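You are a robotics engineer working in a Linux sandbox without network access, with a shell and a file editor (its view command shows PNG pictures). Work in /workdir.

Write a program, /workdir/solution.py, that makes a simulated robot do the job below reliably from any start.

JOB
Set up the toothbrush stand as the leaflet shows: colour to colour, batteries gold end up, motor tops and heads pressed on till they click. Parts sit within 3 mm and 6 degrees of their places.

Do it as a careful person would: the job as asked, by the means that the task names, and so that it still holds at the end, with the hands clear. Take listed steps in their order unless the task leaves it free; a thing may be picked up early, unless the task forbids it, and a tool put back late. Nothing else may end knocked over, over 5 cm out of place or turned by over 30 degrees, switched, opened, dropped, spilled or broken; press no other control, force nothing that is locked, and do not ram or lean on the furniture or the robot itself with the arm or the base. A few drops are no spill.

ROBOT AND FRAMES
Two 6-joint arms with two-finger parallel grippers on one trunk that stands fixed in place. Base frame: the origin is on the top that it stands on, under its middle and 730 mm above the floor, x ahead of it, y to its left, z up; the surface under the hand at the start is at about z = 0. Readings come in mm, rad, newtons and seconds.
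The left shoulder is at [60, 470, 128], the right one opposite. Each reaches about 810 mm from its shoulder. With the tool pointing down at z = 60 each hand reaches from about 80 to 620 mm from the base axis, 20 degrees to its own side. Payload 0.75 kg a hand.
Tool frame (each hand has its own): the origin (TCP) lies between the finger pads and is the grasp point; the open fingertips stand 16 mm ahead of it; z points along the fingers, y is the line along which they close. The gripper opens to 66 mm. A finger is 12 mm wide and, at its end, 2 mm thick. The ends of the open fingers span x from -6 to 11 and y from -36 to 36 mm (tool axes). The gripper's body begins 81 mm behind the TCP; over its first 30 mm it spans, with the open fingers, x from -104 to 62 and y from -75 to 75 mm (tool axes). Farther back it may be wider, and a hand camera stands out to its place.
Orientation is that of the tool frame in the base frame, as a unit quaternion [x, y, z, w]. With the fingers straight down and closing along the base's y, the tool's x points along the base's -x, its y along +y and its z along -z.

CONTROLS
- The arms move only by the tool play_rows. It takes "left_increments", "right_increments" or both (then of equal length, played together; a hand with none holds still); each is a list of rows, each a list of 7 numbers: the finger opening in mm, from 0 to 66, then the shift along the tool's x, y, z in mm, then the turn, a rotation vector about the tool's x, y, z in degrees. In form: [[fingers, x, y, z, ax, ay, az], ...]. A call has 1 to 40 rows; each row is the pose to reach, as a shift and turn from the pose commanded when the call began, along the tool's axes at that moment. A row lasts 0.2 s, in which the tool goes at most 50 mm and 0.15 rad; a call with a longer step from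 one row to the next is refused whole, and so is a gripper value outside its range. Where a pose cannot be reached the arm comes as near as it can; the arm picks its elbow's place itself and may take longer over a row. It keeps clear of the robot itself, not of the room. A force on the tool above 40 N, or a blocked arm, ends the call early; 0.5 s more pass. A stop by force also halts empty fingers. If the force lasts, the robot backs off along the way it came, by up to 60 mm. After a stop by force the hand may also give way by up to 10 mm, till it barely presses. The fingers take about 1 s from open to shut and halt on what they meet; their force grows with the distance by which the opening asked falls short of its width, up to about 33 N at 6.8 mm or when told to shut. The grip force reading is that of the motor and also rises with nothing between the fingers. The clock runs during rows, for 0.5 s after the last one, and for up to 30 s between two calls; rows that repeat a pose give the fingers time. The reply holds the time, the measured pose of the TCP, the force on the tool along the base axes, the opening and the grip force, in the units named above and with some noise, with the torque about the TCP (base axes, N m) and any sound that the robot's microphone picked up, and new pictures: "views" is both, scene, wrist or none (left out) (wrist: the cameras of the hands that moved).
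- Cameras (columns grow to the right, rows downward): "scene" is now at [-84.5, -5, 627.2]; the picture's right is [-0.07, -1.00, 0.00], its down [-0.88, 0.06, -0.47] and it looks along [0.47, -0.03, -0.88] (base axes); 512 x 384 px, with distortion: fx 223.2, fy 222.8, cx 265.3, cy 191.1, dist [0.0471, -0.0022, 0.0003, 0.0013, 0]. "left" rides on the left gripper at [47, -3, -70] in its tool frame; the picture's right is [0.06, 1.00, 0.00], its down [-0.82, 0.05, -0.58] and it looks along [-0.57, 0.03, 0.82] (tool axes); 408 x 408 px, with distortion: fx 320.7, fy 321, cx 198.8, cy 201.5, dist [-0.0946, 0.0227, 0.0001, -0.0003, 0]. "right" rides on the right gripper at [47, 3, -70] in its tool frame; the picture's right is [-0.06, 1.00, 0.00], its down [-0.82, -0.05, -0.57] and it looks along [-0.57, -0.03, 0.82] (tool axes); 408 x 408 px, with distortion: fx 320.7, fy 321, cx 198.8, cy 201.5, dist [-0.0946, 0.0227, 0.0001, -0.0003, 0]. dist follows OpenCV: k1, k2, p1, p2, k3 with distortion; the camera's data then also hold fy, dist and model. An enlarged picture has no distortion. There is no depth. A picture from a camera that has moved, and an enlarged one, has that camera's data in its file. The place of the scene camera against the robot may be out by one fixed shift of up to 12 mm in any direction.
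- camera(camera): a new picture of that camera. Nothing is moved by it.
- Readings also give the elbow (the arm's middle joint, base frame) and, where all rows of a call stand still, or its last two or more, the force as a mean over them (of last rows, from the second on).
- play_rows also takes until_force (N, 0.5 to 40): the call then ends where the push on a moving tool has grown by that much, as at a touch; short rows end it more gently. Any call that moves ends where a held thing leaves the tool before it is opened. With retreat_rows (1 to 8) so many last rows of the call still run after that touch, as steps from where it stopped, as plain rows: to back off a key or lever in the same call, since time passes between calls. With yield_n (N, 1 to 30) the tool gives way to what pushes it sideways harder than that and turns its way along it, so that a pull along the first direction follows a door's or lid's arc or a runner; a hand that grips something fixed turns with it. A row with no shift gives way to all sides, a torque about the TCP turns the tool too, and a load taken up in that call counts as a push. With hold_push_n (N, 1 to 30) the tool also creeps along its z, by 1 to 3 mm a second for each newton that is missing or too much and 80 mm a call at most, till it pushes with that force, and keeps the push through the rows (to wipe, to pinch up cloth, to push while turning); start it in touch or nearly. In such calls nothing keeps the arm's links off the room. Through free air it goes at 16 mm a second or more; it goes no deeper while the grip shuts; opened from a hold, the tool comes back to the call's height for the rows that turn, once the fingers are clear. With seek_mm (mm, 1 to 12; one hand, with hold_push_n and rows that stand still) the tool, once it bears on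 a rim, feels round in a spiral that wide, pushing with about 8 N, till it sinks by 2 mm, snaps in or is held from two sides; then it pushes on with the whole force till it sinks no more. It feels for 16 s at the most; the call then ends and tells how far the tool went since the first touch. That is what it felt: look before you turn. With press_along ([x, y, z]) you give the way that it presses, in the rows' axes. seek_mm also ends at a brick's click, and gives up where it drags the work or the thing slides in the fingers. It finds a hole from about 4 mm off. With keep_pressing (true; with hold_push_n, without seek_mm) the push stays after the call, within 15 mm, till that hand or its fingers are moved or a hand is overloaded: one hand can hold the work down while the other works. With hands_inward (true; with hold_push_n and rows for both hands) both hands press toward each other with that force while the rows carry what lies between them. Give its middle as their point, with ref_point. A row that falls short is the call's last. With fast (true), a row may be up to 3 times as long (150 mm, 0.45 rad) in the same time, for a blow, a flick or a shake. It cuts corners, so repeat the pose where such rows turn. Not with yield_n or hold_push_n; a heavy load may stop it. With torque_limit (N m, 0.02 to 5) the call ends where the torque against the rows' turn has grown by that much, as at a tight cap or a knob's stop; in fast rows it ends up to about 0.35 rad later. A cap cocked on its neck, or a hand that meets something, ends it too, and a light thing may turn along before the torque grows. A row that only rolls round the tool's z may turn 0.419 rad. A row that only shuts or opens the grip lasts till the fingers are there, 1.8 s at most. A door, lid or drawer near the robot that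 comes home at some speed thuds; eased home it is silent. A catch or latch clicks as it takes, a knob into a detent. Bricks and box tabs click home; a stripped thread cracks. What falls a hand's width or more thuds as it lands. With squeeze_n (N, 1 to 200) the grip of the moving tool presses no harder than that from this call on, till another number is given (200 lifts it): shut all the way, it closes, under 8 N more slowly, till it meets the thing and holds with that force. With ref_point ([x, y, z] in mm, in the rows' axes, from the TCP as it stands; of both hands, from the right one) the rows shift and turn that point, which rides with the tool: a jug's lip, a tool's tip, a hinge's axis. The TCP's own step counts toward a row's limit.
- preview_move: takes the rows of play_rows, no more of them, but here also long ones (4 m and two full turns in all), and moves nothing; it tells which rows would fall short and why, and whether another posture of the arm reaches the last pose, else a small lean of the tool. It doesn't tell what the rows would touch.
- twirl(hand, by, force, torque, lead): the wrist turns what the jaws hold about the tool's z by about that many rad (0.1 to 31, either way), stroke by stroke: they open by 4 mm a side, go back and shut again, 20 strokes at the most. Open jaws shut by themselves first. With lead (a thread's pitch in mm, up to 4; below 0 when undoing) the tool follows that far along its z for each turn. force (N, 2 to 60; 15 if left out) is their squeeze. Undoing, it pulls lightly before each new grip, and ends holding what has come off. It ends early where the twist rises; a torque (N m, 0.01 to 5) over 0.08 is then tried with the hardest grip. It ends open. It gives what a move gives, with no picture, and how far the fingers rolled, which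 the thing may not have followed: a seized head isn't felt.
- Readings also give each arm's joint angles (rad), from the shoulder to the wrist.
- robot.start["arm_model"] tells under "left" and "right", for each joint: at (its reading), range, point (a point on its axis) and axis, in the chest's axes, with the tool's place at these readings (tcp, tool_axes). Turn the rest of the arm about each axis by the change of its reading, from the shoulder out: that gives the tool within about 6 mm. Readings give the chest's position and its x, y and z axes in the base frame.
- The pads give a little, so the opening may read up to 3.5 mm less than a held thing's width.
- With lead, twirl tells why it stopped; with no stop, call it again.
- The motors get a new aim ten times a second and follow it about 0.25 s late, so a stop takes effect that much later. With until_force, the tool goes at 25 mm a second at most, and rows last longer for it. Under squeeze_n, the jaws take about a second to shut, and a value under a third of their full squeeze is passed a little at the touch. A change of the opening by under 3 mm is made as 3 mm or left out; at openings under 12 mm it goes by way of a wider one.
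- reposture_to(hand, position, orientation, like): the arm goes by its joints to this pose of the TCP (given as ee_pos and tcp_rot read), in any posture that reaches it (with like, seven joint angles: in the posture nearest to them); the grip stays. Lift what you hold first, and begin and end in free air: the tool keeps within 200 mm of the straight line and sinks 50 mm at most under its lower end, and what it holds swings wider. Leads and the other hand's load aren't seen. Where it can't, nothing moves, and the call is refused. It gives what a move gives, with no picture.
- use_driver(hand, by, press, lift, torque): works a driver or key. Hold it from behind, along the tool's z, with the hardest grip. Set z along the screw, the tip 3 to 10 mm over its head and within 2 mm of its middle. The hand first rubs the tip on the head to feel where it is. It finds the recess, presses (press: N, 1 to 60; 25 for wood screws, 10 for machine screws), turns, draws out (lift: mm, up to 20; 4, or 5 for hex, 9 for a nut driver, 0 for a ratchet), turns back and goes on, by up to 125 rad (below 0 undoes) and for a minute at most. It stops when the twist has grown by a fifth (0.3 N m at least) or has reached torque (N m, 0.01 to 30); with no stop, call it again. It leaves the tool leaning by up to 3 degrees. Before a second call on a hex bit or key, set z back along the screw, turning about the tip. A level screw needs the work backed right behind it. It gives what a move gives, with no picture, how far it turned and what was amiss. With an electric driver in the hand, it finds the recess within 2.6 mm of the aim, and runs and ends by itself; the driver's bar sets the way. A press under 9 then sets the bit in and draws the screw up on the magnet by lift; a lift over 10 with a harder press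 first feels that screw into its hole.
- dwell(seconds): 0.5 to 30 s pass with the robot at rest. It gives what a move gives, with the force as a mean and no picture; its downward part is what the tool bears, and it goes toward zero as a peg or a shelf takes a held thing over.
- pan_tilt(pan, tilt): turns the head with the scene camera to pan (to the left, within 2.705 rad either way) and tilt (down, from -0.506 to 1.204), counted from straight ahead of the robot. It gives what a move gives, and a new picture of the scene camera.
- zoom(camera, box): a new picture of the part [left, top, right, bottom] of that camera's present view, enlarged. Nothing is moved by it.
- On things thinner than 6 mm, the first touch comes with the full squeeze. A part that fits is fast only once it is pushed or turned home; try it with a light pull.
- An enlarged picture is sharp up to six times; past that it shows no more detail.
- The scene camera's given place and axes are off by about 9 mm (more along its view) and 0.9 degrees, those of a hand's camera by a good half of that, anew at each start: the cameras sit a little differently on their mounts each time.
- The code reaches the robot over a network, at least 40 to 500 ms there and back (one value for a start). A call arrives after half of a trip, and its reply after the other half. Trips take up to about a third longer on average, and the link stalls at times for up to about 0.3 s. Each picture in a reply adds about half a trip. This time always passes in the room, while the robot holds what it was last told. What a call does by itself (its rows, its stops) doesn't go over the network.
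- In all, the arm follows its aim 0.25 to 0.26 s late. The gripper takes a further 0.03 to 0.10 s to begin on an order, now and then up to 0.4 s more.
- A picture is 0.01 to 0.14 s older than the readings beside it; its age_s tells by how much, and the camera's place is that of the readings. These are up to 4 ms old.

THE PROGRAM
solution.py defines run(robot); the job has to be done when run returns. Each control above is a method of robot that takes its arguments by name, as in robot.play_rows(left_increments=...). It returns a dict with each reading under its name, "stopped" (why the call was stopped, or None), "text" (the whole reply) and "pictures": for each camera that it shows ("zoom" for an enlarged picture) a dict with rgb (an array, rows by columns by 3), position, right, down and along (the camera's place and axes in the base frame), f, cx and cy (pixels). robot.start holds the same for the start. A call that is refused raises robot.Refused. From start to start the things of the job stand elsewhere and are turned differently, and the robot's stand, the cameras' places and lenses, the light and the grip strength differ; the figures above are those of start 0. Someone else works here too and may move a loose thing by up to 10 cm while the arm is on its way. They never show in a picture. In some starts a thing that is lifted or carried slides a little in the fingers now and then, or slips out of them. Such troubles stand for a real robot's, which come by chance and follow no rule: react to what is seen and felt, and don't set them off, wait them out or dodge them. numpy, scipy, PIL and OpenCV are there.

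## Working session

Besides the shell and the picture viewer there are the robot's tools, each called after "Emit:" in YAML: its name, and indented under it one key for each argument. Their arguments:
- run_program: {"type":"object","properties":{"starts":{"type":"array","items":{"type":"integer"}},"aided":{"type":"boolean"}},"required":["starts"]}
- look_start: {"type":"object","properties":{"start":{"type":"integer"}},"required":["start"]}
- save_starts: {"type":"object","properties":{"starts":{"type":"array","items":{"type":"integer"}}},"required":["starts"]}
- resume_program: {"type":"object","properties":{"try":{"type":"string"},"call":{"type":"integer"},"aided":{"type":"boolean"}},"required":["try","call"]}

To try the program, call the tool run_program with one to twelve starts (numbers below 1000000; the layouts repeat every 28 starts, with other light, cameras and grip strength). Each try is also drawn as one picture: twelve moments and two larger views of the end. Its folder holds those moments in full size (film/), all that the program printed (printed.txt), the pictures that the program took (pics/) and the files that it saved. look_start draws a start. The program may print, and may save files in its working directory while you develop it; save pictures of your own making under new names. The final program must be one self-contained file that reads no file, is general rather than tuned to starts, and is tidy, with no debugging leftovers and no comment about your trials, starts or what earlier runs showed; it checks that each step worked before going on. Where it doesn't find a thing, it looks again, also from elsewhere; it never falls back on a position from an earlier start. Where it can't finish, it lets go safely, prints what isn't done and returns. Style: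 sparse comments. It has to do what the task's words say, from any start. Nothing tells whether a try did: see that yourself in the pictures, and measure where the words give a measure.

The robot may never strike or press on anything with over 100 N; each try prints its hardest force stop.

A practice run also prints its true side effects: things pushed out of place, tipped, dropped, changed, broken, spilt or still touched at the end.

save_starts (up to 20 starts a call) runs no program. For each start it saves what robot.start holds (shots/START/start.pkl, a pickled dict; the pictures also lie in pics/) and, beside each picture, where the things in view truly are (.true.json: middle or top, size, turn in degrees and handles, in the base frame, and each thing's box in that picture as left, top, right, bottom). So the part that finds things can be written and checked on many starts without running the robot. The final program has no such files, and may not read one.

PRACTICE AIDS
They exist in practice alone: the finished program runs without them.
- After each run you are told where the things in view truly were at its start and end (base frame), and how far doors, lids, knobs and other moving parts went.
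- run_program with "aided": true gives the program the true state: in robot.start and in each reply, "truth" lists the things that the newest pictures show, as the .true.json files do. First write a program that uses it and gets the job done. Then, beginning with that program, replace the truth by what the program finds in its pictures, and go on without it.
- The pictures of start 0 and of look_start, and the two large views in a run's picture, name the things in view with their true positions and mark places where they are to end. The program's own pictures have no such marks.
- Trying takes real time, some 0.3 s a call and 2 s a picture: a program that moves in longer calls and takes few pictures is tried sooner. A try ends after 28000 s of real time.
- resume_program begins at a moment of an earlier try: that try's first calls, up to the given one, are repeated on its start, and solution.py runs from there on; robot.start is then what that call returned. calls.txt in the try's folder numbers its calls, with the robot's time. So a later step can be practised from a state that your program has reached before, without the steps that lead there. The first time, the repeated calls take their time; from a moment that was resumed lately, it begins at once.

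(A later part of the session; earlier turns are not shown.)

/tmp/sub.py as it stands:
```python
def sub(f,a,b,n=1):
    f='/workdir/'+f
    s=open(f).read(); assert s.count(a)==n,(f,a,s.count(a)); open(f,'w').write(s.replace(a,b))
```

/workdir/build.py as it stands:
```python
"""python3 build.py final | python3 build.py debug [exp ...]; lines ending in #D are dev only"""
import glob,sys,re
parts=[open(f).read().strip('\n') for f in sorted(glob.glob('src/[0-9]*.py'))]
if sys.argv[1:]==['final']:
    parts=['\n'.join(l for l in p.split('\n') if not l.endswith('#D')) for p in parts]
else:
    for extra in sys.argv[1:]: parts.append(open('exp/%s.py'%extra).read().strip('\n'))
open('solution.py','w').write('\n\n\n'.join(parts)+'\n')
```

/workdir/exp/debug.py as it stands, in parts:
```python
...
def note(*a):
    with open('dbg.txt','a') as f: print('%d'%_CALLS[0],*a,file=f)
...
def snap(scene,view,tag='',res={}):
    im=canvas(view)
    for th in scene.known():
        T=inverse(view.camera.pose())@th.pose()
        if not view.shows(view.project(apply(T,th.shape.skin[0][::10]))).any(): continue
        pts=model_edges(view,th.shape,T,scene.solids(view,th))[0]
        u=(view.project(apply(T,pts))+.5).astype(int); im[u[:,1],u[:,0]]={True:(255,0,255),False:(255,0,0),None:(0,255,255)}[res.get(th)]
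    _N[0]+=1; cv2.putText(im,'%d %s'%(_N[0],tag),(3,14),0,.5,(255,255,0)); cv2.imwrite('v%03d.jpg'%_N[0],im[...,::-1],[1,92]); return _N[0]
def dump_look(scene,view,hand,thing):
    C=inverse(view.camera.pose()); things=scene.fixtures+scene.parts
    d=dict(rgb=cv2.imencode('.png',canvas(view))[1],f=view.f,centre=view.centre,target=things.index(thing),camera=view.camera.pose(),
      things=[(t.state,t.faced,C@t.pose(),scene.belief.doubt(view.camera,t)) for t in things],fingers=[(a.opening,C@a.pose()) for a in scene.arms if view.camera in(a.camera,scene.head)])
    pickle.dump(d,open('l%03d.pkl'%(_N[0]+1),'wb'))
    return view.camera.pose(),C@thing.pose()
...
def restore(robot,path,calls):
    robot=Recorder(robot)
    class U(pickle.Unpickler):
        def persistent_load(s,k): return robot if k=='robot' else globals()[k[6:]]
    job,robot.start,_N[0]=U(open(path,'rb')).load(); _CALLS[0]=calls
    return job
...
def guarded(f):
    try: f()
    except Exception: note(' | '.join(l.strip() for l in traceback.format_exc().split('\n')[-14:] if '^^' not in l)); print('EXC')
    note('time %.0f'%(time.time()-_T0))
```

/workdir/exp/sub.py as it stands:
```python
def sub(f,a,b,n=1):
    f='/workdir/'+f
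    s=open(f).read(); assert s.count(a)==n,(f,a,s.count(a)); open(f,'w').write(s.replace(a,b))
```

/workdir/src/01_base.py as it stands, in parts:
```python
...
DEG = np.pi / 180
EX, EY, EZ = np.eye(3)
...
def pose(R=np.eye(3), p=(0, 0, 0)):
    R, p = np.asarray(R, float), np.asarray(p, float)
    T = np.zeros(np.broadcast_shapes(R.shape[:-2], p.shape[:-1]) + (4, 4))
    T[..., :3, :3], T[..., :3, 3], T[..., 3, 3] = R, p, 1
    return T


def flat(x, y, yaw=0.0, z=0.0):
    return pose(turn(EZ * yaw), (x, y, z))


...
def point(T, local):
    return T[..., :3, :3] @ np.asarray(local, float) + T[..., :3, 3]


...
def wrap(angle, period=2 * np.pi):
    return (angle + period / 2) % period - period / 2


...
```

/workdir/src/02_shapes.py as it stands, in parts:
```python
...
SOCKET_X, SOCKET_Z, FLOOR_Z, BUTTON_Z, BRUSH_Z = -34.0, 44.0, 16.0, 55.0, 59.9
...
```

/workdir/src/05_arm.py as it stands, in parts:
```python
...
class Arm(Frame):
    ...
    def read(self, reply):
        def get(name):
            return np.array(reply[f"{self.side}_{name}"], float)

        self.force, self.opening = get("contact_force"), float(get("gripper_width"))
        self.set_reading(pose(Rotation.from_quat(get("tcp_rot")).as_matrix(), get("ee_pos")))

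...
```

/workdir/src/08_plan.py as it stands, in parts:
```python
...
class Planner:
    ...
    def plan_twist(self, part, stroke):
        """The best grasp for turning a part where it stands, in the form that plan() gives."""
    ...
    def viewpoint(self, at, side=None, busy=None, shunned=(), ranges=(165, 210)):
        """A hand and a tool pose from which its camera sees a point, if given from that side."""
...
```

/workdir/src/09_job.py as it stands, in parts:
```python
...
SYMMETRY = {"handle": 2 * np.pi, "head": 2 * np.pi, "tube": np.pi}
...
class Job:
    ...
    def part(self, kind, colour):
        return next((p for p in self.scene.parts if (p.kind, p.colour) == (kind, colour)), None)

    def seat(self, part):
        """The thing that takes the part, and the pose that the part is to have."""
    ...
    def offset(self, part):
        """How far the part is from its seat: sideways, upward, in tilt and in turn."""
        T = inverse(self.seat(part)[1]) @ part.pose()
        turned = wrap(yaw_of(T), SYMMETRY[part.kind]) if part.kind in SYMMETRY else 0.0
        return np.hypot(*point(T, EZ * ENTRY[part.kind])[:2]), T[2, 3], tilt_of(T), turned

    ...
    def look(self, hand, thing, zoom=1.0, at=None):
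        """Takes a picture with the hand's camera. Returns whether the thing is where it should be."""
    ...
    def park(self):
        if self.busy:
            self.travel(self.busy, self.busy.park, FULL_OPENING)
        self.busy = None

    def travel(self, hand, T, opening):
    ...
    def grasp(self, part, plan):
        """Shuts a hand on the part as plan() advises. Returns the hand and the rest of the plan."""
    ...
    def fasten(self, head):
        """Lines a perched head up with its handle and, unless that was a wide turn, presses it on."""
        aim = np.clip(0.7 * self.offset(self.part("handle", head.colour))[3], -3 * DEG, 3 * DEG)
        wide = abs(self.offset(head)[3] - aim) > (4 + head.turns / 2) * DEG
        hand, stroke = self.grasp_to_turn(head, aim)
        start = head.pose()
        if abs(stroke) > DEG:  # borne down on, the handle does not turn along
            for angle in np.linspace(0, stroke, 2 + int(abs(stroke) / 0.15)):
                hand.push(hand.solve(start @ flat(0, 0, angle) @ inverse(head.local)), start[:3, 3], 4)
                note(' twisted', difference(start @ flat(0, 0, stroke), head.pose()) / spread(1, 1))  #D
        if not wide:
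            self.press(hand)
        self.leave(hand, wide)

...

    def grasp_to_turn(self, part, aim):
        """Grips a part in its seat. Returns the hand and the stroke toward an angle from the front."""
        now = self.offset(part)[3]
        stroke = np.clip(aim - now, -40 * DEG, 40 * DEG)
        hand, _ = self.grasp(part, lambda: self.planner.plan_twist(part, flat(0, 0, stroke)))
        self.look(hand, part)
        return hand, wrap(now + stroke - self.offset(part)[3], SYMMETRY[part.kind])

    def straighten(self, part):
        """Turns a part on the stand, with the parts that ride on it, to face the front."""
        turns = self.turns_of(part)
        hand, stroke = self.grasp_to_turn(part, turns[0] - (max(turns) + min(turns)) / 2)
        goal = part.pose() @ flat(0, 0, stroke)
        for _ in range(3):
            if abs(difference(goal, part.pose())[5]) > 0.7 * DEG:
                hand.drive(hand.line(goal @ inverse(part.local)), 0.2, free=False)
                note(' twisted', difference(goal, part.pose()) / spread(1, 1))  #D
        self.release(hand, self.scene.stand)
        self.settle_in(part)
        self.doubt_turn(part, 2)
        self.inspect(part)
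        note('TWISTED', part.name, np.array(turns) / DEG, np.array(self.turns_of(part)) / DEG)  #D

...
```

View /tmp/a.png

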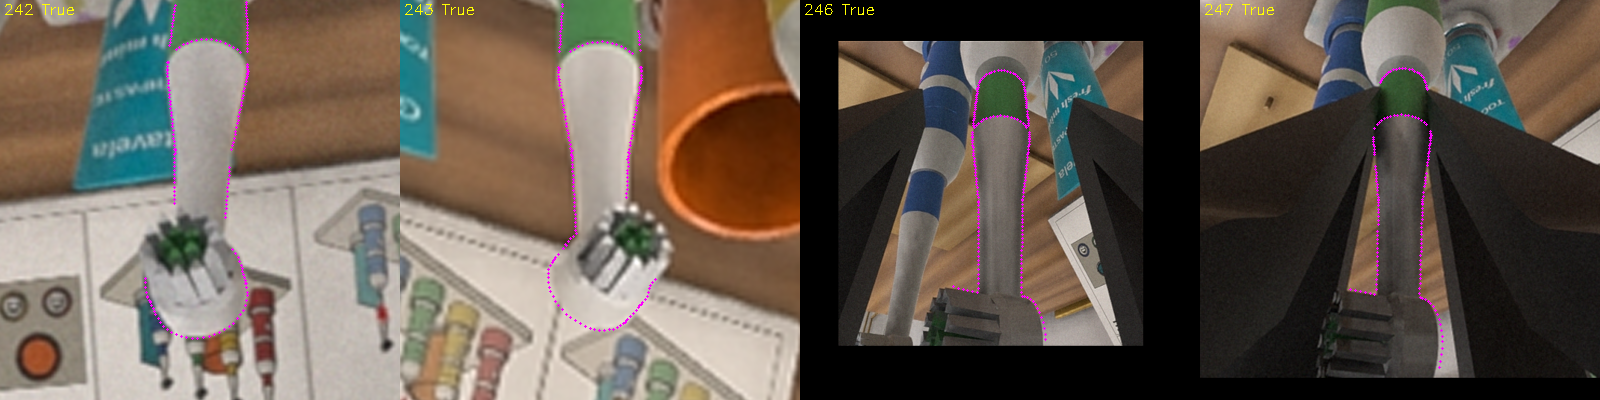

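```bash
cd /workdir && python3 - <<'E'
exec(open('exp/sub.py').read())
f='src/09_job.py'
sub(f,'''        now = self.offset(part)[3]
        stroke = np.clip(aim - now, -40 * DEG, 40 * DEG)
        hand, _ = self.grasp(part, lambda: self.planner.plan_twist(part, flat(0, 0, stroke)))
        self.look(hand, part)
        return hand, wrap(now + stroke - self.offset(part)[3], SYMMETRY[part.kind])
''','''        stroke = np.clip(angle, -40 * DEG, 40 * DEG)
        return self.grasp(part, lambda: self.planner.plan_twist(part, flat(0, 0, stroke)))[0], stroke
''')
sub(f,'''    def grasp_to_turn(self, part, aim):
        """Grips a part in its seat. Returns the hand and the stroke toward an angle from the front."""''','''    def grasp_to_turn(self, part, angle):
        """Grips a part in its seat. Returns the hand and as much of the angle as one stroke allows."""''')
sub(f,"self.grasp_to_turn(part, turns[0] - (max(turns) + min(turns)) / 2)","self.grasp_to_turn(part, -(max(turns) + min(turns)) / 2)")
sub(f,'''        wide = abs(self.offset(head)[3] - aim) > (4 + head.turns / 2) * DEG
        hand, stroke = self.grasp_to_turn(head, aim)
''','''        hand, stroke = self.grasp_to_turn(head, aim - self.offset(head)[3])
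        wide = abs(stroke) > (6 + head.turns / 2) * DEG
''')
E
ls runs/027_start3[012]/state[789]* | tr '\n' ' '
cat > exp/e10.py <<'E'
def run(robot):
    def f():
        job=restore(robot,'/workdir/runs/027_start30/state991.pkl' if robot.start['t']>1650 else '/workdir/runs/027_start32/state740.pkl',0)
        for p in job.scene.parts:
            if p.kind=='head':
                tried=[]
                for k in range(4):
                    hand,T=job.planner.viewpoint(point(p.pose(),p.spot),-p.pose()[:3,0],job.busy,tried)
                    job.travel(hand,T,66); tried.append(T); job.look(hand,p)
                    h=job.part('handle',p.colour)
                    for q,z,at in ((p,2.5,None),(p,4,EZ*52),(h,2.5,EZ*BUTTON_Z)):
                        view=hand.view(point(q.pose(),q.shape.middle if at is None else at),z); dump_look(job.scene,view,hand,q); note('  v%d'%snap(job.scene,view),'zoom',z)
        job.park()
    guarded(f)
E
python3 build.py debug e10; tail -2 runs/027_start30/calls.txt runs/027_start32/calls.txt
```

```text
runs/027_start30/state721.pkl runs/027_start30/state744.pkl runs/027_start30/state770.pkl runs/027_start30/state792.pkl runs/027_start30/state821.pkl runs/027_start30/state84.pkl runs/027_start30/state847.pkl runs/027_start30/state870.pkl runs/027_start30/state900.pkl runs/027_start30/state927.pkl runs/027_start30/state971.pkl runs/027_start30/state991.pkl runs/027_start31/state711.pkl runs/027_start31/state741.pkl runs/027_start31/state767.pkl runs/027_start31/state820.pkl runs/027_start31/state840.pkl runs/027_start31/state90.pkl runs/027_start32/state740.pkl runs/027_start32/state91.pkl tail: option used in invalid context -- 2
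```

```bash
cd /workdir && wc -l src/*.py && ls exp && cat build.py
```

```text
    96 src/01_base.py
   221 src/02_shapes.py
   321 src/03_vision.py
    78 src/04_belief.py
   128 src/05_arm.py
   546 src/06_scene.py
   215 src/07_hand.py
   362 src/08_plan.py
   668 src/09_job.py
  2635 total
ba1.py
base.py
debug.py
draw.py
e1.py
e10.py
e2.py
e3.py
e4.py
e5.py
e6.py
e7.py
e8.py
e9.py
kin.py
lib.py
ortho.py
plot.py
replay.py
reviews.pkl
state.py
sub.py
t_find.py
t_finger.py
t_head.py
t_held.py
t_kp.py
t_plan.py
t_roll.py
t_route.py
t_scan.py
t_shape.py
t_yaw.py
trace.py
vis0.py
yaws.pkl
"""python3 build.py final | python3 build.py debug [exp ...]; lines ending in #D are dev only"""
import glob,sys,re
parts=[open(f).read().strip('\n') for f in sorted(glob.glob('src/[0-9]*.py'))]
if sys.argv[1:]==['final']:
    parts=['\n'.join(l for l in p.split('\n') if not l.endswith('#D')) for p in parts]
else:
    for extra in sys.argv[1:]: parts.append(open('exp/%s.py'%extra).read().strip('\n'))
open('solution.py','w').write('\n\n\n'.join(parts)+'\n')
```

```bash
cd /workdir && cat src/09_job.py
```

```text
# The job.

STEPS = (("beaker", "tube"), ("handle",), ("battery",), ("top",), ("head",))
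SEAT_Z = {"battery": 42.0, "top": 77.5, "head": 45.0}
ENTRY = {"beaker": 8.0, "tube": 16.0, "handle": 28.0, "battery": 36.0, "top": 14.5, "head": 14.0}
SYMMETRY = {"handle": 2 * np.pi, "head": 2 * np.pi, "tube": np.pi}
SNAPPING = ("top", "head")
TABLE = np.array([[120, -480, 0], [120, 620, 0], [580, -480, 60], [580, 640, 60]])
MAX_TURNS = 12
SURE_TURN = {"handle": 1.7 * DEG, "tube": 1.0 * DEG, "head": 0.8 * DEG}


class Job:
    def __init__(self, robot):
        self.belief = Belief()
        self.hands = [Hand(self.belief, robot, side) for side in ("left", "right")]
        for hand in self.hands:
            hand.pair = self.hands
        self.head = Head(self.belief, robot)
        self.scene = Scene(self.belief, self.head, self.hands)
        self.planner = Planner(self.scene)
        self.busy, self.reviewed, self.trying = None, None, None

    def part(self, kind, colour):
        return next((p for p in self.scene.parts if (p.kind, p.colour) == (kind, colour)), None)

    def seat(self, part):
        """The thing that takes the part, and the pose that the part is to have."""
        stand = self.scene.stand
        if part.kind in SEAT_Z:
            base = self.part("top" if part.kind == "head" else "handle", part.colour or "red")
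            at = EZ * SEAT_Z[part.kind]
            T = base.pose() if base.state == "set" else self.seat(base)[1]
        else:
            base, T, spots = stand, stand.pose(), {"beaker": BEAKER_AT, "tube": TUBE_AT}
            at = (*(spots.get(part.kind) or (SOCKET_X, ROW[part.colour])), FLOOR_Z)
        return base, pose(frame(T[:3, 2], stand.pose()[:3, 0]), point(T, at))

    def offset(self, part):
        """How far the part is from its seat: sideways, upward, in tilt and in turn."""
        T = inverse(self.seat(part)[1]) @ part.pose()
        turned = wrap(yaw_of(T), SYMMETRY[part.kind]) if part.kind in SYMMETRY else 0.0
        return np.hypot(*point(T, EZ * ENTRY[part.kind])[:2]), T[2, 3], tilt_of(T), turned

    def is_home(self, part):
        aside, up, tilt, _ = self.offset(part)
        return aside < 5 and up < 3.5 and tilt < 6 * DEG and (part.clicked or part.kind not in SNAPPING)

    def is_perched(self, part):
        """Whether the part is a head that sits on its shaft and waits to be pressed on."""
        if part.kind != "head" or part.state != "loose" or not part.parent:
            return False
        aside, up, tilt, _ = self.offset(part)
        return aside < 4 and up < 11 and tilt < 8 * DEG

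    def knows_turn(self, part, within=None):
        if part.kind not in SYMMETRY:
            return True
        doubt = np.sqrt(self.belief.doubt(self.scene.stand, part)[5, 5])
        return part.faced and doubt < (within or SURE_TURN[part.kind])

    def riders(self, part):
        """The parts that sit in or on the part."""
        near = [p for p in self.scene.parts if p.parent is part]
        return near + [rider for p in near for rider in self.riders(p)]

    # Looking

    def survey(self):
        """Checks with the scene camera that all is still in place, and seeks what is not."""
        scene, view = self.scene, self.head.view(TABLE)
        if scene.top is None:
            scene.find_table(view)
        seen = scene.observe(view)
        if scene.stand.state != "lost" and not seen[scene.stand] and scene.search_again(view, scene.stand):
            seen = scene.observe(view)
        for part in scene.parts:
            in_stand = part.parent is scene.stand and not self.riders(part)
            if seen.get(part) is False and (part.state == "loose" or in_stand and seen[scene.stand]):
                self.lose(part)
                note('LOST', part.name)  #D
        for thing in scene.fixtures + scene.parts:
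            if thing.state == "lost":
                self.find(view, thing)
        note('survey', snap(scene, view, '', seen), 'missing', [t.name for t in scene.fixtures + scene.parts if t.state == 'lost'])  #D

    def find(self, view, thing):
        """Looks for a lost thing on the table; one that has been in a hand, also in its seat."""
        last = thing.pose()
        if self.scene.search(view, thing):
            return True
        if thing.turns and self.is_due(thing):
            seat = self.seat(thing)[1]
            mouth = seat @ pose(p=EZ * (ENTRY[thing.kind] - 5))
            if self.scene.try_at(view, thing, seat) or self.scene.try_at(view, thing, mouth, True):
                if self.is_home(thing):
                    self.settle_in(thing)
                return True
        thing.put(None, last)
        return False

    def glance(self):
        """A quick check that no loose part has left its place."""
        loose = [part for part in self.scene.parts if part.state == "loose"]
        view = self.head.view(np.array([point(part.pose(), part.spot) for part in loose]), 600)
        for part in loose:
            if self.scene.has_gone(view, part):
                note('GLANCE', part.name, snap(self.scene, view, 'glance'))  #D
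                raise Trouble("the " + part.name + " has been moved")

    def look(self, hand, thing, zoom=1.0, at=None):
        """Takes a picture with the hand's camera. Returns whether the thing is where it should be."""
        view = hand.view(point(thing.pose(), thing.shape.middle if at is None else at), zoom)
        before = dump_look(self.scene, view, hand, thing)  #D
        if not hand.held and zoom == 1:
            self.scene.see_fingers(view, hand)
        if hand.held:
            hand.held.loosen(spread(0.2, [0.4, 0.4, 0.4 * (not hand.held.shape.is_round)]),
                             pose(p=inverse(hand.held.local)[:3, 3]))
        seen = self.scene.observe(view, thing)
        if seen.get(thing) is None and thing.state in ("loose", "set"):
            seen[thing] = self.scene.track(view.in_shade(), thing)
        report_look(self.scene, view, hand, thing, seen, before)  #D
        if thing.kind == "tube" and not thing.faced and self.scene.search_again(view, thing, self.seat(thing)[1]):
            note('  searched seat', np.divide(self.offset(thing), [1, 1, DEG, DEG]))  #D
            thing.faced = True
            if self.is_home(thing):
                self.settle_in(thing)
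            return True
        astray = seen.get(thing) is False or seen.get(thing) is None and zoom == 1
        if astray and thing in self.scene.parts and not thing.parent and self.scene.search_again(view, thing):
            note('  searched', True, snap(self.scene, view, 'again'))  #D
            return True
        return seen.get(thing)

    def confirm(self, hand, part, zoom=1.0, at=None):
        seen = self.look(hand, part, zoom, at)
        if seen is False:
            self.lose(part)
            raise Trouble("the " + part.name + " has gone")
        return seen

    def lose(self, part):
        for thing in self.riders(part)[::-1] + [part]:
            thing.hang_on(None)
            thing.state = "lost"
        for hand in self.hands:
            hand.held = None if hand.held is part else hand.held

    def calibrate(self, hand):
        """Shows the stand to the hand's camera in several postures, to learn the arm's errors."""
        stand = self.scene.stand
        middle = point(stand.pose(), (-10, 0, 20))
        heading = np.arctan2(*(middle - hand.mount[:3, 3])[1::-1])
        for roll, lean, far in ((0, 0, 310), (70, 15, 270), (-70, 15, 270), (0, -15, 290)):
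            R = turn(EZ * heading) @ turn(EY * -lean * DEG) @ turn(EZ * roll * DEG) @ DOWN
            T = pose(R, middle - R @ (EYE + far * SIGHT))
            if np.isfinite(self.planner.posture_cost(hand, T, 0)) \
                    and self.planner.hand_room(T, FULL_OPENING) > 18:
                self.travel(hand, T, FULL_OPENING)
                self.look(hand, stand)
        note('calibrated', hand.errors[:6] / DEG, hand.camera.local[:3, 3] - hand.eye[:3, 3])  #D

    def inspect(self, part):
        """Looks at a part from close by, and from more sides until its front is known."""
        tried = []
        for _ in range(4):
            side = None
            if not part.faced and not part.unseen.all():
                side = unit(part.pose()[:3, :3] @ CIRCLE[part.unseen].sum(0))
            elif part.parent and part.kind in ("handle", "head"):
                side = -part.pose()[:3, 0]
            hand, T = self.planner.viewpoint(point(part.pose(), part.spot), side, self.busy, tried)
            if hand is None or side is not None and side[2] < -0.5:
                break
            self.travel(hand, T, FULL_OPENING)
            tried.append(T)
            if self.confirm(hand, part) and (self.knows_turn(part) if part.parent else part.faced):
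                break
        part.faced |= part.kind != "handle"

    @staticmethod
    def doubt_turn(part, degrees):
        """The part may have turned; a tube or a head, by any angle."""
        part.loosen(spread(0, [0, 0, degrees]))
        if part.kind != "handle":
            part.forget_front()

    def review(self):
        """Measures anew how the parts on the stand are turned."""
        parts = [p for p in self.scene.parts if p.state == "set" and p.kind in SYMMETRY]
        for part in parts:
            self.doubt_turn(part, 2 if part.kind == "head" else 4)
        for part in parts:
            if not self.knows_turn(part):
                self.inspect(part)
        note('REVIEW', [(p.name, '%.1f' % (self.offset(p)[3] / DEG), '%.1f' % (self.belief.doubt(self.scene.stand, p)[5, 5] ** .5 / DEG)) for p in parts])  #D

    def seek(self, thing):
        """Looks for a lost thing with the hands' cameras: where it was last, then all round."""
        scene, last = self.scene, thing.pose()[:3, 3] * [1, 1, 0]
        grid = np.array([(x, y, 0) for y in range(-390, 480, 145) for x in (240, 390)], float)
        places = [last] * 2 * int(last.any()) + list(grid[scene.on_table(grid)])
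        tried = []
        for place in places:
            hand, T = self.planner.viewpoint(place, None, self.busy, tried[-1:], (230, 290))
            if hand:
                self.travel(hand, T, FULL_OPENING)
                tried.append(T)
                view = hand.view()
                scene.observe(view)
                found = self.find(view, thing)
                note('  seek', thing.name, found, snap(scene, view, 'seek'))  #D
                if found:
                    return True
        return False

    # Moving

    def park(self):
        if self.busy:
            self.travel(self.busy, self.busy.park, FULL_OPENING)
        self.busy = None

    def travel(self, hand, T, opening):
        if self.busy is not hand:
            self.park()
        self.busy = hand
        if hand.held:
            hand.drive(self.planner.route(hand, T, hand.opening), 0.8)
            return
        before, start = hand.opening, hand.pose()
        out = self.planner.clearing(hand, start, before, opening)
        if out is not start:
            hand.drive(hand.line(out), 0.5)
        over = self.planner.clearing(hand, T, opening, before)
        hand.drive(self.planner.route(hand, over, opening), 1, opening)
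        if over is not T:
            hand.drive(hand.line(T), 0.5)

    def grasp(self, part, plan):
        """Shuts a hand on the part as plan() advises. Returns the hand and the rest of the plan."""
        seen = False
        for attempt in range(3):
            cost, hand, grasp, onward = plan()
            if np.isinf(cost):
                raise Trouble("no grasp for the " + part.name)
            width = grasp_width(part, grasp)
            opening = opening_for(part, grasp)
            way = self.planner.way_out(part.pose() @ grasp, opening)
            hover = self.planner.hover(hand, part.pose() @ grasp, way, opening)
            note('plan %s cost %.1f %s tilt %d at %.0f' % (part.name, cost, hand.side, np.arctan2(grasp[2, 0], -grasp[2, 2]) / DEG, point(grasp, PAD)[2]), 'room %.1f' % self.planner.hand_room(part.pose() @ grasp, opening, [part]))  #D
            self.trying = part, hover
            note('   hover at %.0f' % np.linalg.norm(difference(hover, part.pose() @ grasp)[:3]))  #D
            far, turned = hand.error(hover)
            if far < 10 and turned < 0.1 and abs(hand.grip - opening) < 3:
                break
            self.travel(hand, hover, opening)
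            if part.state == "loose" and not attempt:
                self.glance()
            seen = self.confirm(hand, part)
        for far, within in ((18, 2.5), (0, 1.5)):
            hand.settle(moved(part.pose() @ grasp, way * far), within, speed=0.3)
            seen = self.confirm(hand, part, 1.4) or seen
            if not seen and len(part.shunned) < 2:
                raise Trouble("the " + part.name + " cannot be made out")
            if hand.error(moved(part.pose() @ grasp, way * far))[0] > 8:
                raise Trouble("the " + part.name + " has moved")
        hand.settle(part.pose() @ grasp, 1.5, speed=0.3)
        note('at grasp', difference(part.pose() @ grasp, hand.pose()) / spread(1, 1))  #D
        reply = hand.set_grip(0, squeeze_n=GRASPS[part.kind][2])
        note('closed %.1f want %.1f' % (hand.opening, width), reply[hand.side + '_grasp_force'])  #D
        if not max(width - 5, 1) < hand.opening < width + 2.5:
            hand.set_grip(opening)
            raise Trouble("missed the " + part.name)
        self.hold(hand, part)
        return hand, onward

    @staticmethod
    def hold(hand, part):
        """The fingers have shut on the part, which centres it between them."""
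        T = inverse(hand.pose()) @ part.pose()
        height = point(inverse(T), PAD)[2]
        R = frame(T[:3, 2] * [1, 0, 1], T[:3, 0])
        part.put(hand, pose(R, point(T, EZ * height) * [1, 0, 1] - R[:, 2] * height))
        part.loosen(spread([1.5, 0.4, 1.5], [1, 3, 0 if part.shape.is_round else 3]), part.pinch())
        part.state, part.clicked = "held", False
        hand.held, hand.width = part, hand.opening

    def choose(self, hand, poses, left):
        """Which of the poses suits the part as it now sits in the hand."""
        part = hand.held
        tools = poses @ inverse(part.local)
        opening = opening_for(part, inverse(part.local))
        costs = self.planner.tool_costs(tools, opening, [part], left, 3)[self.hands.index(hand)] + left
        costs += 0.05 * np.linalg.norm(tools[:, :3, :3] - hand.pose()[:3, :3], axis=(1, 2))
        if np.isinf(costs.min()):
            raise Trouble("nowhere to put the " + part.name)
        return costs.argmin()

    def lower(self, hand, place, entry):
        """Lowers the held part to the pose that place() gives, which it enters by `entry`."""
        part, aside = hand.held, np.zeros(3)
        within, zoom = (1.0, 1.0) if entry and part.kind == "head" else (1.8, 1.3)

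        def tool(height):
            return moved(place(), aside) @ pose(p=EZ * height) @ inverse(part.local)
< truncated lines 308-347 >
...or part.kind != "head"):
                    return
            hand.drive(hand.line(moved(hand.pose(), EZ * (entry + 6 - off()[2]))), 0.3)
            self.seat(part)[0].loosen(spread([0.3, 0.3, 0], [0.3, 0.3, 0.3]))
        raise Trouble("the " + part.name + " does not go in")

    def press(self, hand):
        """Pushes the held part straight down, harder and harder, until it clicks."""
        start, part = hand.pose(), hand.held
        for force in (6, 10, 14, 18, 23, 28):
            if not part.clicked:
                sunk = max(start[2, 3] - hand.pose()[2, 3], 0)
                hand.push(hand.solve(moved(start, -EZ * sunk)), part.pose()[:3, 3], force)
                note(' press', force, difference(self.seat(part)[1], part.pose()) / spread(1, 1), hand.force)  #D
        part.clicked |= bool(self.offset(part)[1] < 0.5)  # a click between two calls goes unheard

    def release(self, hand, base):
        part = hand.held
        opening = max(opening_for(part, inverse(part.local)), min(hand.opening + 9, FULL_OPENING))
        hand.set_grip(opening)
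        part.hang_on(base)
        part.loosen(spread(0.7, [1.5, 1.5, 0 if part.shape.is_round else 1.5]))
        part.state, hand.held = "loose", None
        way = self.planner.way_out(hand.pose(), opening)
        hand.drive(hand.line(moved(hand.pose(), way * 45)), 0.4)

    def bring(self, part, aside=False):
        """Moves the part one stage on: to its seat, or to where it can be gripped anew."""
        if not part.faced or tilt_of(part.pose()) > 0.1 or self.is_perched(part) and not self.knows_turn(part):
            self.inspect(part)
        if self.is_due(part) and self.is_home(part):
            self.settle_in(part)
            return
        if self.is_perched(part):
            self.fasten(part)
            return
        hand, (poses, left) = self.grasp(
            part, lambda: self.planner.plan(part, self.seat(part)[1], aside or not part.faced))
        hand.drive(hand.line(moved(hand.pose(), EZ * 40)), 0.4)
        self.confirm(hand, part, 1.3)
        left[:len(TURNS)] += insertion_cost(part, inverse(part.local))
        k = self.choose(hand, poses, left)
        note('goes to', k // 24, poses[k][:3, 3], 'left %.1f' % left[k])  #D
        if k < len(TURNS):
            self.insert(hand, TURNS[k])
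        else:
            self.set_down(hand, poses[k])

    def set_down(self, hand, place):
        """Lets the held part go at a free place, which is shunned from then on if that fails."""
        part = hand.held
        self.planner.shunned.append(place[:3, 3])
        self.lower(hand, lambda: place, 0)
        self.planner.shunned.pop()
        self.release(hand, None)
        self.confirm(hand, part)

    def insert(self, hand, turned):
        """Puts the held part in its seat. A head is only perched there, to be checked first."""
        part = hand.held
        self.lower(hand, lambda: self.seat(part)[1] @ turned, ENTRY[part.kind])
        if part.kind == "top":
            self.press(hand)
        if part.kind in ("tube", "handle"):
            self.reviewed = None
        self.leave(hand, part.kind == "head")

    def fasten(self, head):
        """Lines a perched head up with its handle and, unless that was a wide turn, presses it on."""
        aim = np.clip(0.7 * self.offset(self.part("handle", head.colour))[3], -3 * DEG, 3 * DEG)
        hand, stroke = self.grasp_to_turn(head, aim - self.offset(head)[3])
        wide = abs(stroke) > (6 + head.turns / 2) * DEG
        start = head.pose()
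        if abs(stroke) > DEG:  # borne down on, the handle does not turn along
            for angle in np.linspace(0, stroke, 2 + int(abs(stroke) / 0.15)):
                hand.push(hand.solve(start @ flat(0, 0, angle) @ inverse(head.local)), start[:3, 3], 4)
                note(' twisted', difference(start @ flat(0, 0, stroke), head.pose()) / spread(1, 1))  #D
        if not wide:
            self.press(hand)
        self.leave(hand, wide)

    def leave(self, hand, perched=False):
        """Lets the held part go in its seat, and sees whether it is there."""
        part = hand.held
        self.scene.stand.loosen(spread([0.4, 0.4, 0], [0, 0, 0.2]))
        if part.kind in SEAT_Z:
            self.part("handle", part.colour).loosen(spread(0, [0, 0, 6]))
        self.release(hand, self.seat(part)[0])
        if part.clicked:
            self.settle_in(part)
        seen = self.look(hand, part)
        note('SET', part.name, np.divide(self.offset(part), [1, 1, DEG, DEG]), part.clicked)  #D
        if part.clicked:
            return
        if not seen or not (self.is_home(part) or self.is_perched(part)):
            part.loosen(*part.slip())
            self.inspect(part)
            note('SET again', part.name, np.divide(self.offset(part), [1, 1, DEG, DEG]))  #D
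        if perched and self.is_perched(part):
            self.doubt_turn(part, 6)
            self.inspect(part)
            note('PERCHED', part.name, np.divide(self.offset(part), [1, 1, DEG, DEG]))  #D
        elif self.is_home(part):
            self.settle_in(part)
        else:
            part.hang_on(None)
            raise Trouble("the " + part.name + " is not home")

    def settle_in(self, part):
        """Takes in that the part is in its seat, which leaves it little play."""
        base, seat = self.seat(part)
        part.hang_on(base)
        T = inverse(base.pose()) @ seat @ flat(0, 0, yaw_of(inverse(seat) @ part.pose()))
        play = {"beaker": 1.0, "tube": 1.5, "handle": 0.8, "battery": 0.6}.get(part.kind, 0.3)
        H = np.eye(6)[:5] / spread([play / 2, play / 2, 0.3], play)[:5, None]
        self.belief.fuse(base, part, T, H, np.zeros(5), np.eye(5))
        part.state = "set"

    def turns_of(self, part):
        """How a part and the head that is fixed on it are turned from the front."""
        heads = [p for p in self.riders(part) if p.kind == "head" and p.state == "set"
                 and self.belief.doubt(part, p)[5, 5] < (2.5 * DEG) ** 2]
        return [self.offset(p)[3] for p in [part] + heads]

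    def grasp_to_turn(self, part, angle):
        """Grips a part in its seat. Returns the hand and as much of the angle as one stroke allows."""
        stroke = np.clip(angle, -40 * DEG, 40 * DEG)
        return self.grasp(part, lambda: self.planner.plan_twist(part, flat(0, 0, stroke)))[0], stroke

    def straighten(self, part):
        """Turns a part on the stand, with the parts that ride on it, to face the front."""
        turns = self.turns_of(part)
        hand, stroke = self.grasp_to_turn(part, -(max(turns) + min(turns)) / 2)
        goal = part.pose() @ flat(0, 0, stroke)
        for _ in range(3):
            if abs(difference(goal, part.pose())[5]) > 0.7 * DEG:
                hand.drive(hand.line(goal @ inverse(part.local)), 0.2, free=False)
                note(' twisted', difference(goal, part.pose()) / spread(1, 1))  #D
        self.release(hand, self.scene.stand)
        self.settle_in(part)
        self.doubt_turn(part, 2)
        self.inspect(part)
        note('TWISTED', part.name, np.array(turns) / DEG, np.array(self.turns_of(part)) / DEG)  #D

    def put_down(self, hand):
        """Sets the held part down at a free place: upright, lying, or else as it hangs."""
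        part = hand.held
        R = part.pose()[:3, :3]
        hanging = pose(R, -EZ * (part.shape.corners @ R[2]).min())
        poses = np.array([(pose(p=spot) @ TURNS, [lying(part, T, spot) for T in TURNS], moved(TURNS @ hanging, spot))
                          for spot in self.planner.spots(part, part.pose())]).reshape(-1, 4, 4)
        left = np.resize(np.repeat([0.0, 4.0, 8.0], len(TURNS)), len(poses))
        self.set_down(hand, poses[self.choose(hand, poses, left)])

    def recover(self):
        """After a trouble: gets the hand empty and free, and takes stock."""
        hand = self.busy
        if hand:
            part = hand.held
            if part and (part.clicked or self.riders(part)):
                self.release(hand, self.seat(part)[0])
                self.settle_in(part)
            hand.drive(hand.line(moved(hand.pose(), EZ * 45)), 0.4)
            if hand.held and hand.opening < min(hand.width / 2, 2):
                self.lose(part)
            elif hand.held:
                self.confirm(hand, part)
                self.put_down(hand)
        self.park()
        self.survey()

    # Deciding

    def is_due(self, part):
        """Whether all that has to be under the part is in place."""
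        below = {"battery": ["handle"], "top": ["handle", "battery"], "head": ["top"]}.get(part.kind, [])
        return all(p and p.state == "set" for p in (self.part(kind, part.colour) for kind in below))

    def due_parts(self):
        """The parts of the first step that is not done and can still be worked at."""
        cells = [p for p in self.scene.parts if p.kind == "battery"]
        filled = [p.colour for p in cells if p.state == "set"]
        empty = [c for c in COLOURS if c not in filled and self.part("handle", c).state == "set"]
        for cell in cells:
            if cell.state != "set":
                cell.colour = empty[0] if empty else None
        for kinds in STEPS:
            parts = [p for p in self.scene.parts if p.kind in kinds and p.state != "set"
                     and p.turns < MAX_TURNS and self.is_due(p)]
            if parts:
                return parts
        return []

    def askew(self):
        """A part on the stand that is known not to face the front."""
        for part in self.scene.parts:
            if part.kind in ("handle", "tube") and part.state == "set" and part.turns < MAX_TURNS:
                turns = self.turns_of(part)
                if np.abs(turns).max() > 3.8 * DEG and abs(max(turns) + min(turns)) > 3 * DEG \
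                        and self.knows_turn(part, 1.7 * DEG):
                    return part
        return None

    def in_the_way(self, part):
        """A loose part that blocks the part's seat, or else one that keeps the hands off it."""
        goal = self.seat(part)[1]
        others = [p for p in self.scene.parts if p is not part and p.state == "loose" and p.turns < MAX_TURNS]
        column = apply(goal, np.vstack([part.shape.skin[0][::3] + EZ * z for z in (0, 30)]))
        for other in others:
            if other.distance(column).min() < 4:
                return other
        return None

    def neighbour_to_move(self, part):
        goal, middle = self.seat(part)[1], point(part.pose(), part.shape.middle)
        others = [p for p in self.scene.parts if p is not part and p.state == "loose" and p.turns < MAX_TURNS]
        gaps = {p: p.distance(np.array([middle, goal[:3, 3]])).min() for p in others}
        near = sorted((p for p in others if gaps[p] < 110), key=gaps.get)
        for group in [[p] for p in near] + [near] * bool(near):
            if np.isfinite(self.planner.plan(part, goal, ignore=group)[0]):
                for other in group:
                    if np.isfinite(self.planner.plan(other, self.seat(other)[1], True)[0]):
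                        return other
        return None

    def step(self):
        """Does the next thing that is to be done. False if there is none."""
        parts = self.due_parts()
        stage = parts[0].kind if parts else "end"
        if stage in ("head", "end") and stage != self.reviewed:
            checkpoint(self, self.scene.stand)  #D
            self.park()
            self.survey()
            self.review()
            self.reviewed = stage
            return True
        part = self.askew() if stage == self.reviewed else None
        if part:
            checkpoint(self, part)  #D
            part.turns += 2
            self.straighten(part)
        elif any(p.state == "loose" for p in parts):
            costs = {p: 0 for p in parts if self.is_perched(p)} \
                or {p: self.planner.plan(p, self.seat(p)[1])[0] for p in parts if p.state == "loose"}
            part = min(costs, key=lambda p: (bool(self.in_the_way(p)), costs[p], p.turns))
            checkpoint(self, part)  #D
            part.turns += 1
            other = self.in_the_way(part) or np.isinf(costs[part]) and self.neighbour_to_move(part)
            if other:
                note('ASIDE', other.name)  #D
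                other.turns += 1
            self.bring(other or part, bool(other))
        elif parts:
            checkpoint(self, parts[0])  #D
            parts[0].turns += 1
            if not self.seek(parts[0]):
                parts[0].turns += MAX_TURNS // 2
        return bool(part or parts)

    def prepare(self):
        for hand in self.hands:
            hand.drive(hand.line(hand.park))
        for _ in range(3):
            self.survey()
            if all(thing.state != "lost" for thing in self.scene.fixtures):
                break
        if self.scene.stand.state == "lost" and not self.seek(self.scene.stand):
            raise Trouble("the stand is not to be found")
        for hand in self.hands:
            self.calibrate(hand)

    def work(self):
        troubles, upset = 0, False
        while troubles < 40:
            try:
                if upset:
                    self.recover()
                upset, self.trying = False, None
                if not self.step():
                    return
            except (Trouble, ValueError) as trouble:
                if self.trying and not upset:
                    self.trying[0].shunned.append(self.trying[1])
                note('TROUBLE', trouble, *[traceback.format_exc()] * isinstance(trouble, ValueError))  #D
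                troubles, upset = troubles + 1, True

    def finish(self):
        """Lets go of what is still held, gets the hands clear and tells what is left undone."""
        for _ in range(3):
            try:
                if self.busy and self.busy.held:
                    self.recover()
                self.park()
                break
            except Trouble:
                self.back_off(self.busy)
        for part in self.scene.parts:
            if part.state != "set":
                print("Not done: the", part.name, "is not in its place.")
            elif abs(self.offset(part)[3]) > 6 * DEG:
                print("Not done: the", part.name, "does not face the front.")

    def back_off(self, hand):
        """Lowers what the hand holds onto whatever is below, lets go of it and rises."""
        with contextlib.suppress(Trouble):
            if hand.held:
                height = apply(hand.held.pose(), hand.held.shape.corners)[:, 2].min()
                hand.feel_down(height)
        with contextlib.suppress(Trouble):
            if hand.held:
                self.release(hand, None)
            hand.drive(hand.line(moved(hand.pose(), EZ * 60)), 0.4)


def run(robot):
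    job = Job(robot)
    try:
        job.prepare()
        job.work()
    except Exception as error:
        print("Giving up:", repr(error))
    job.finish()
```

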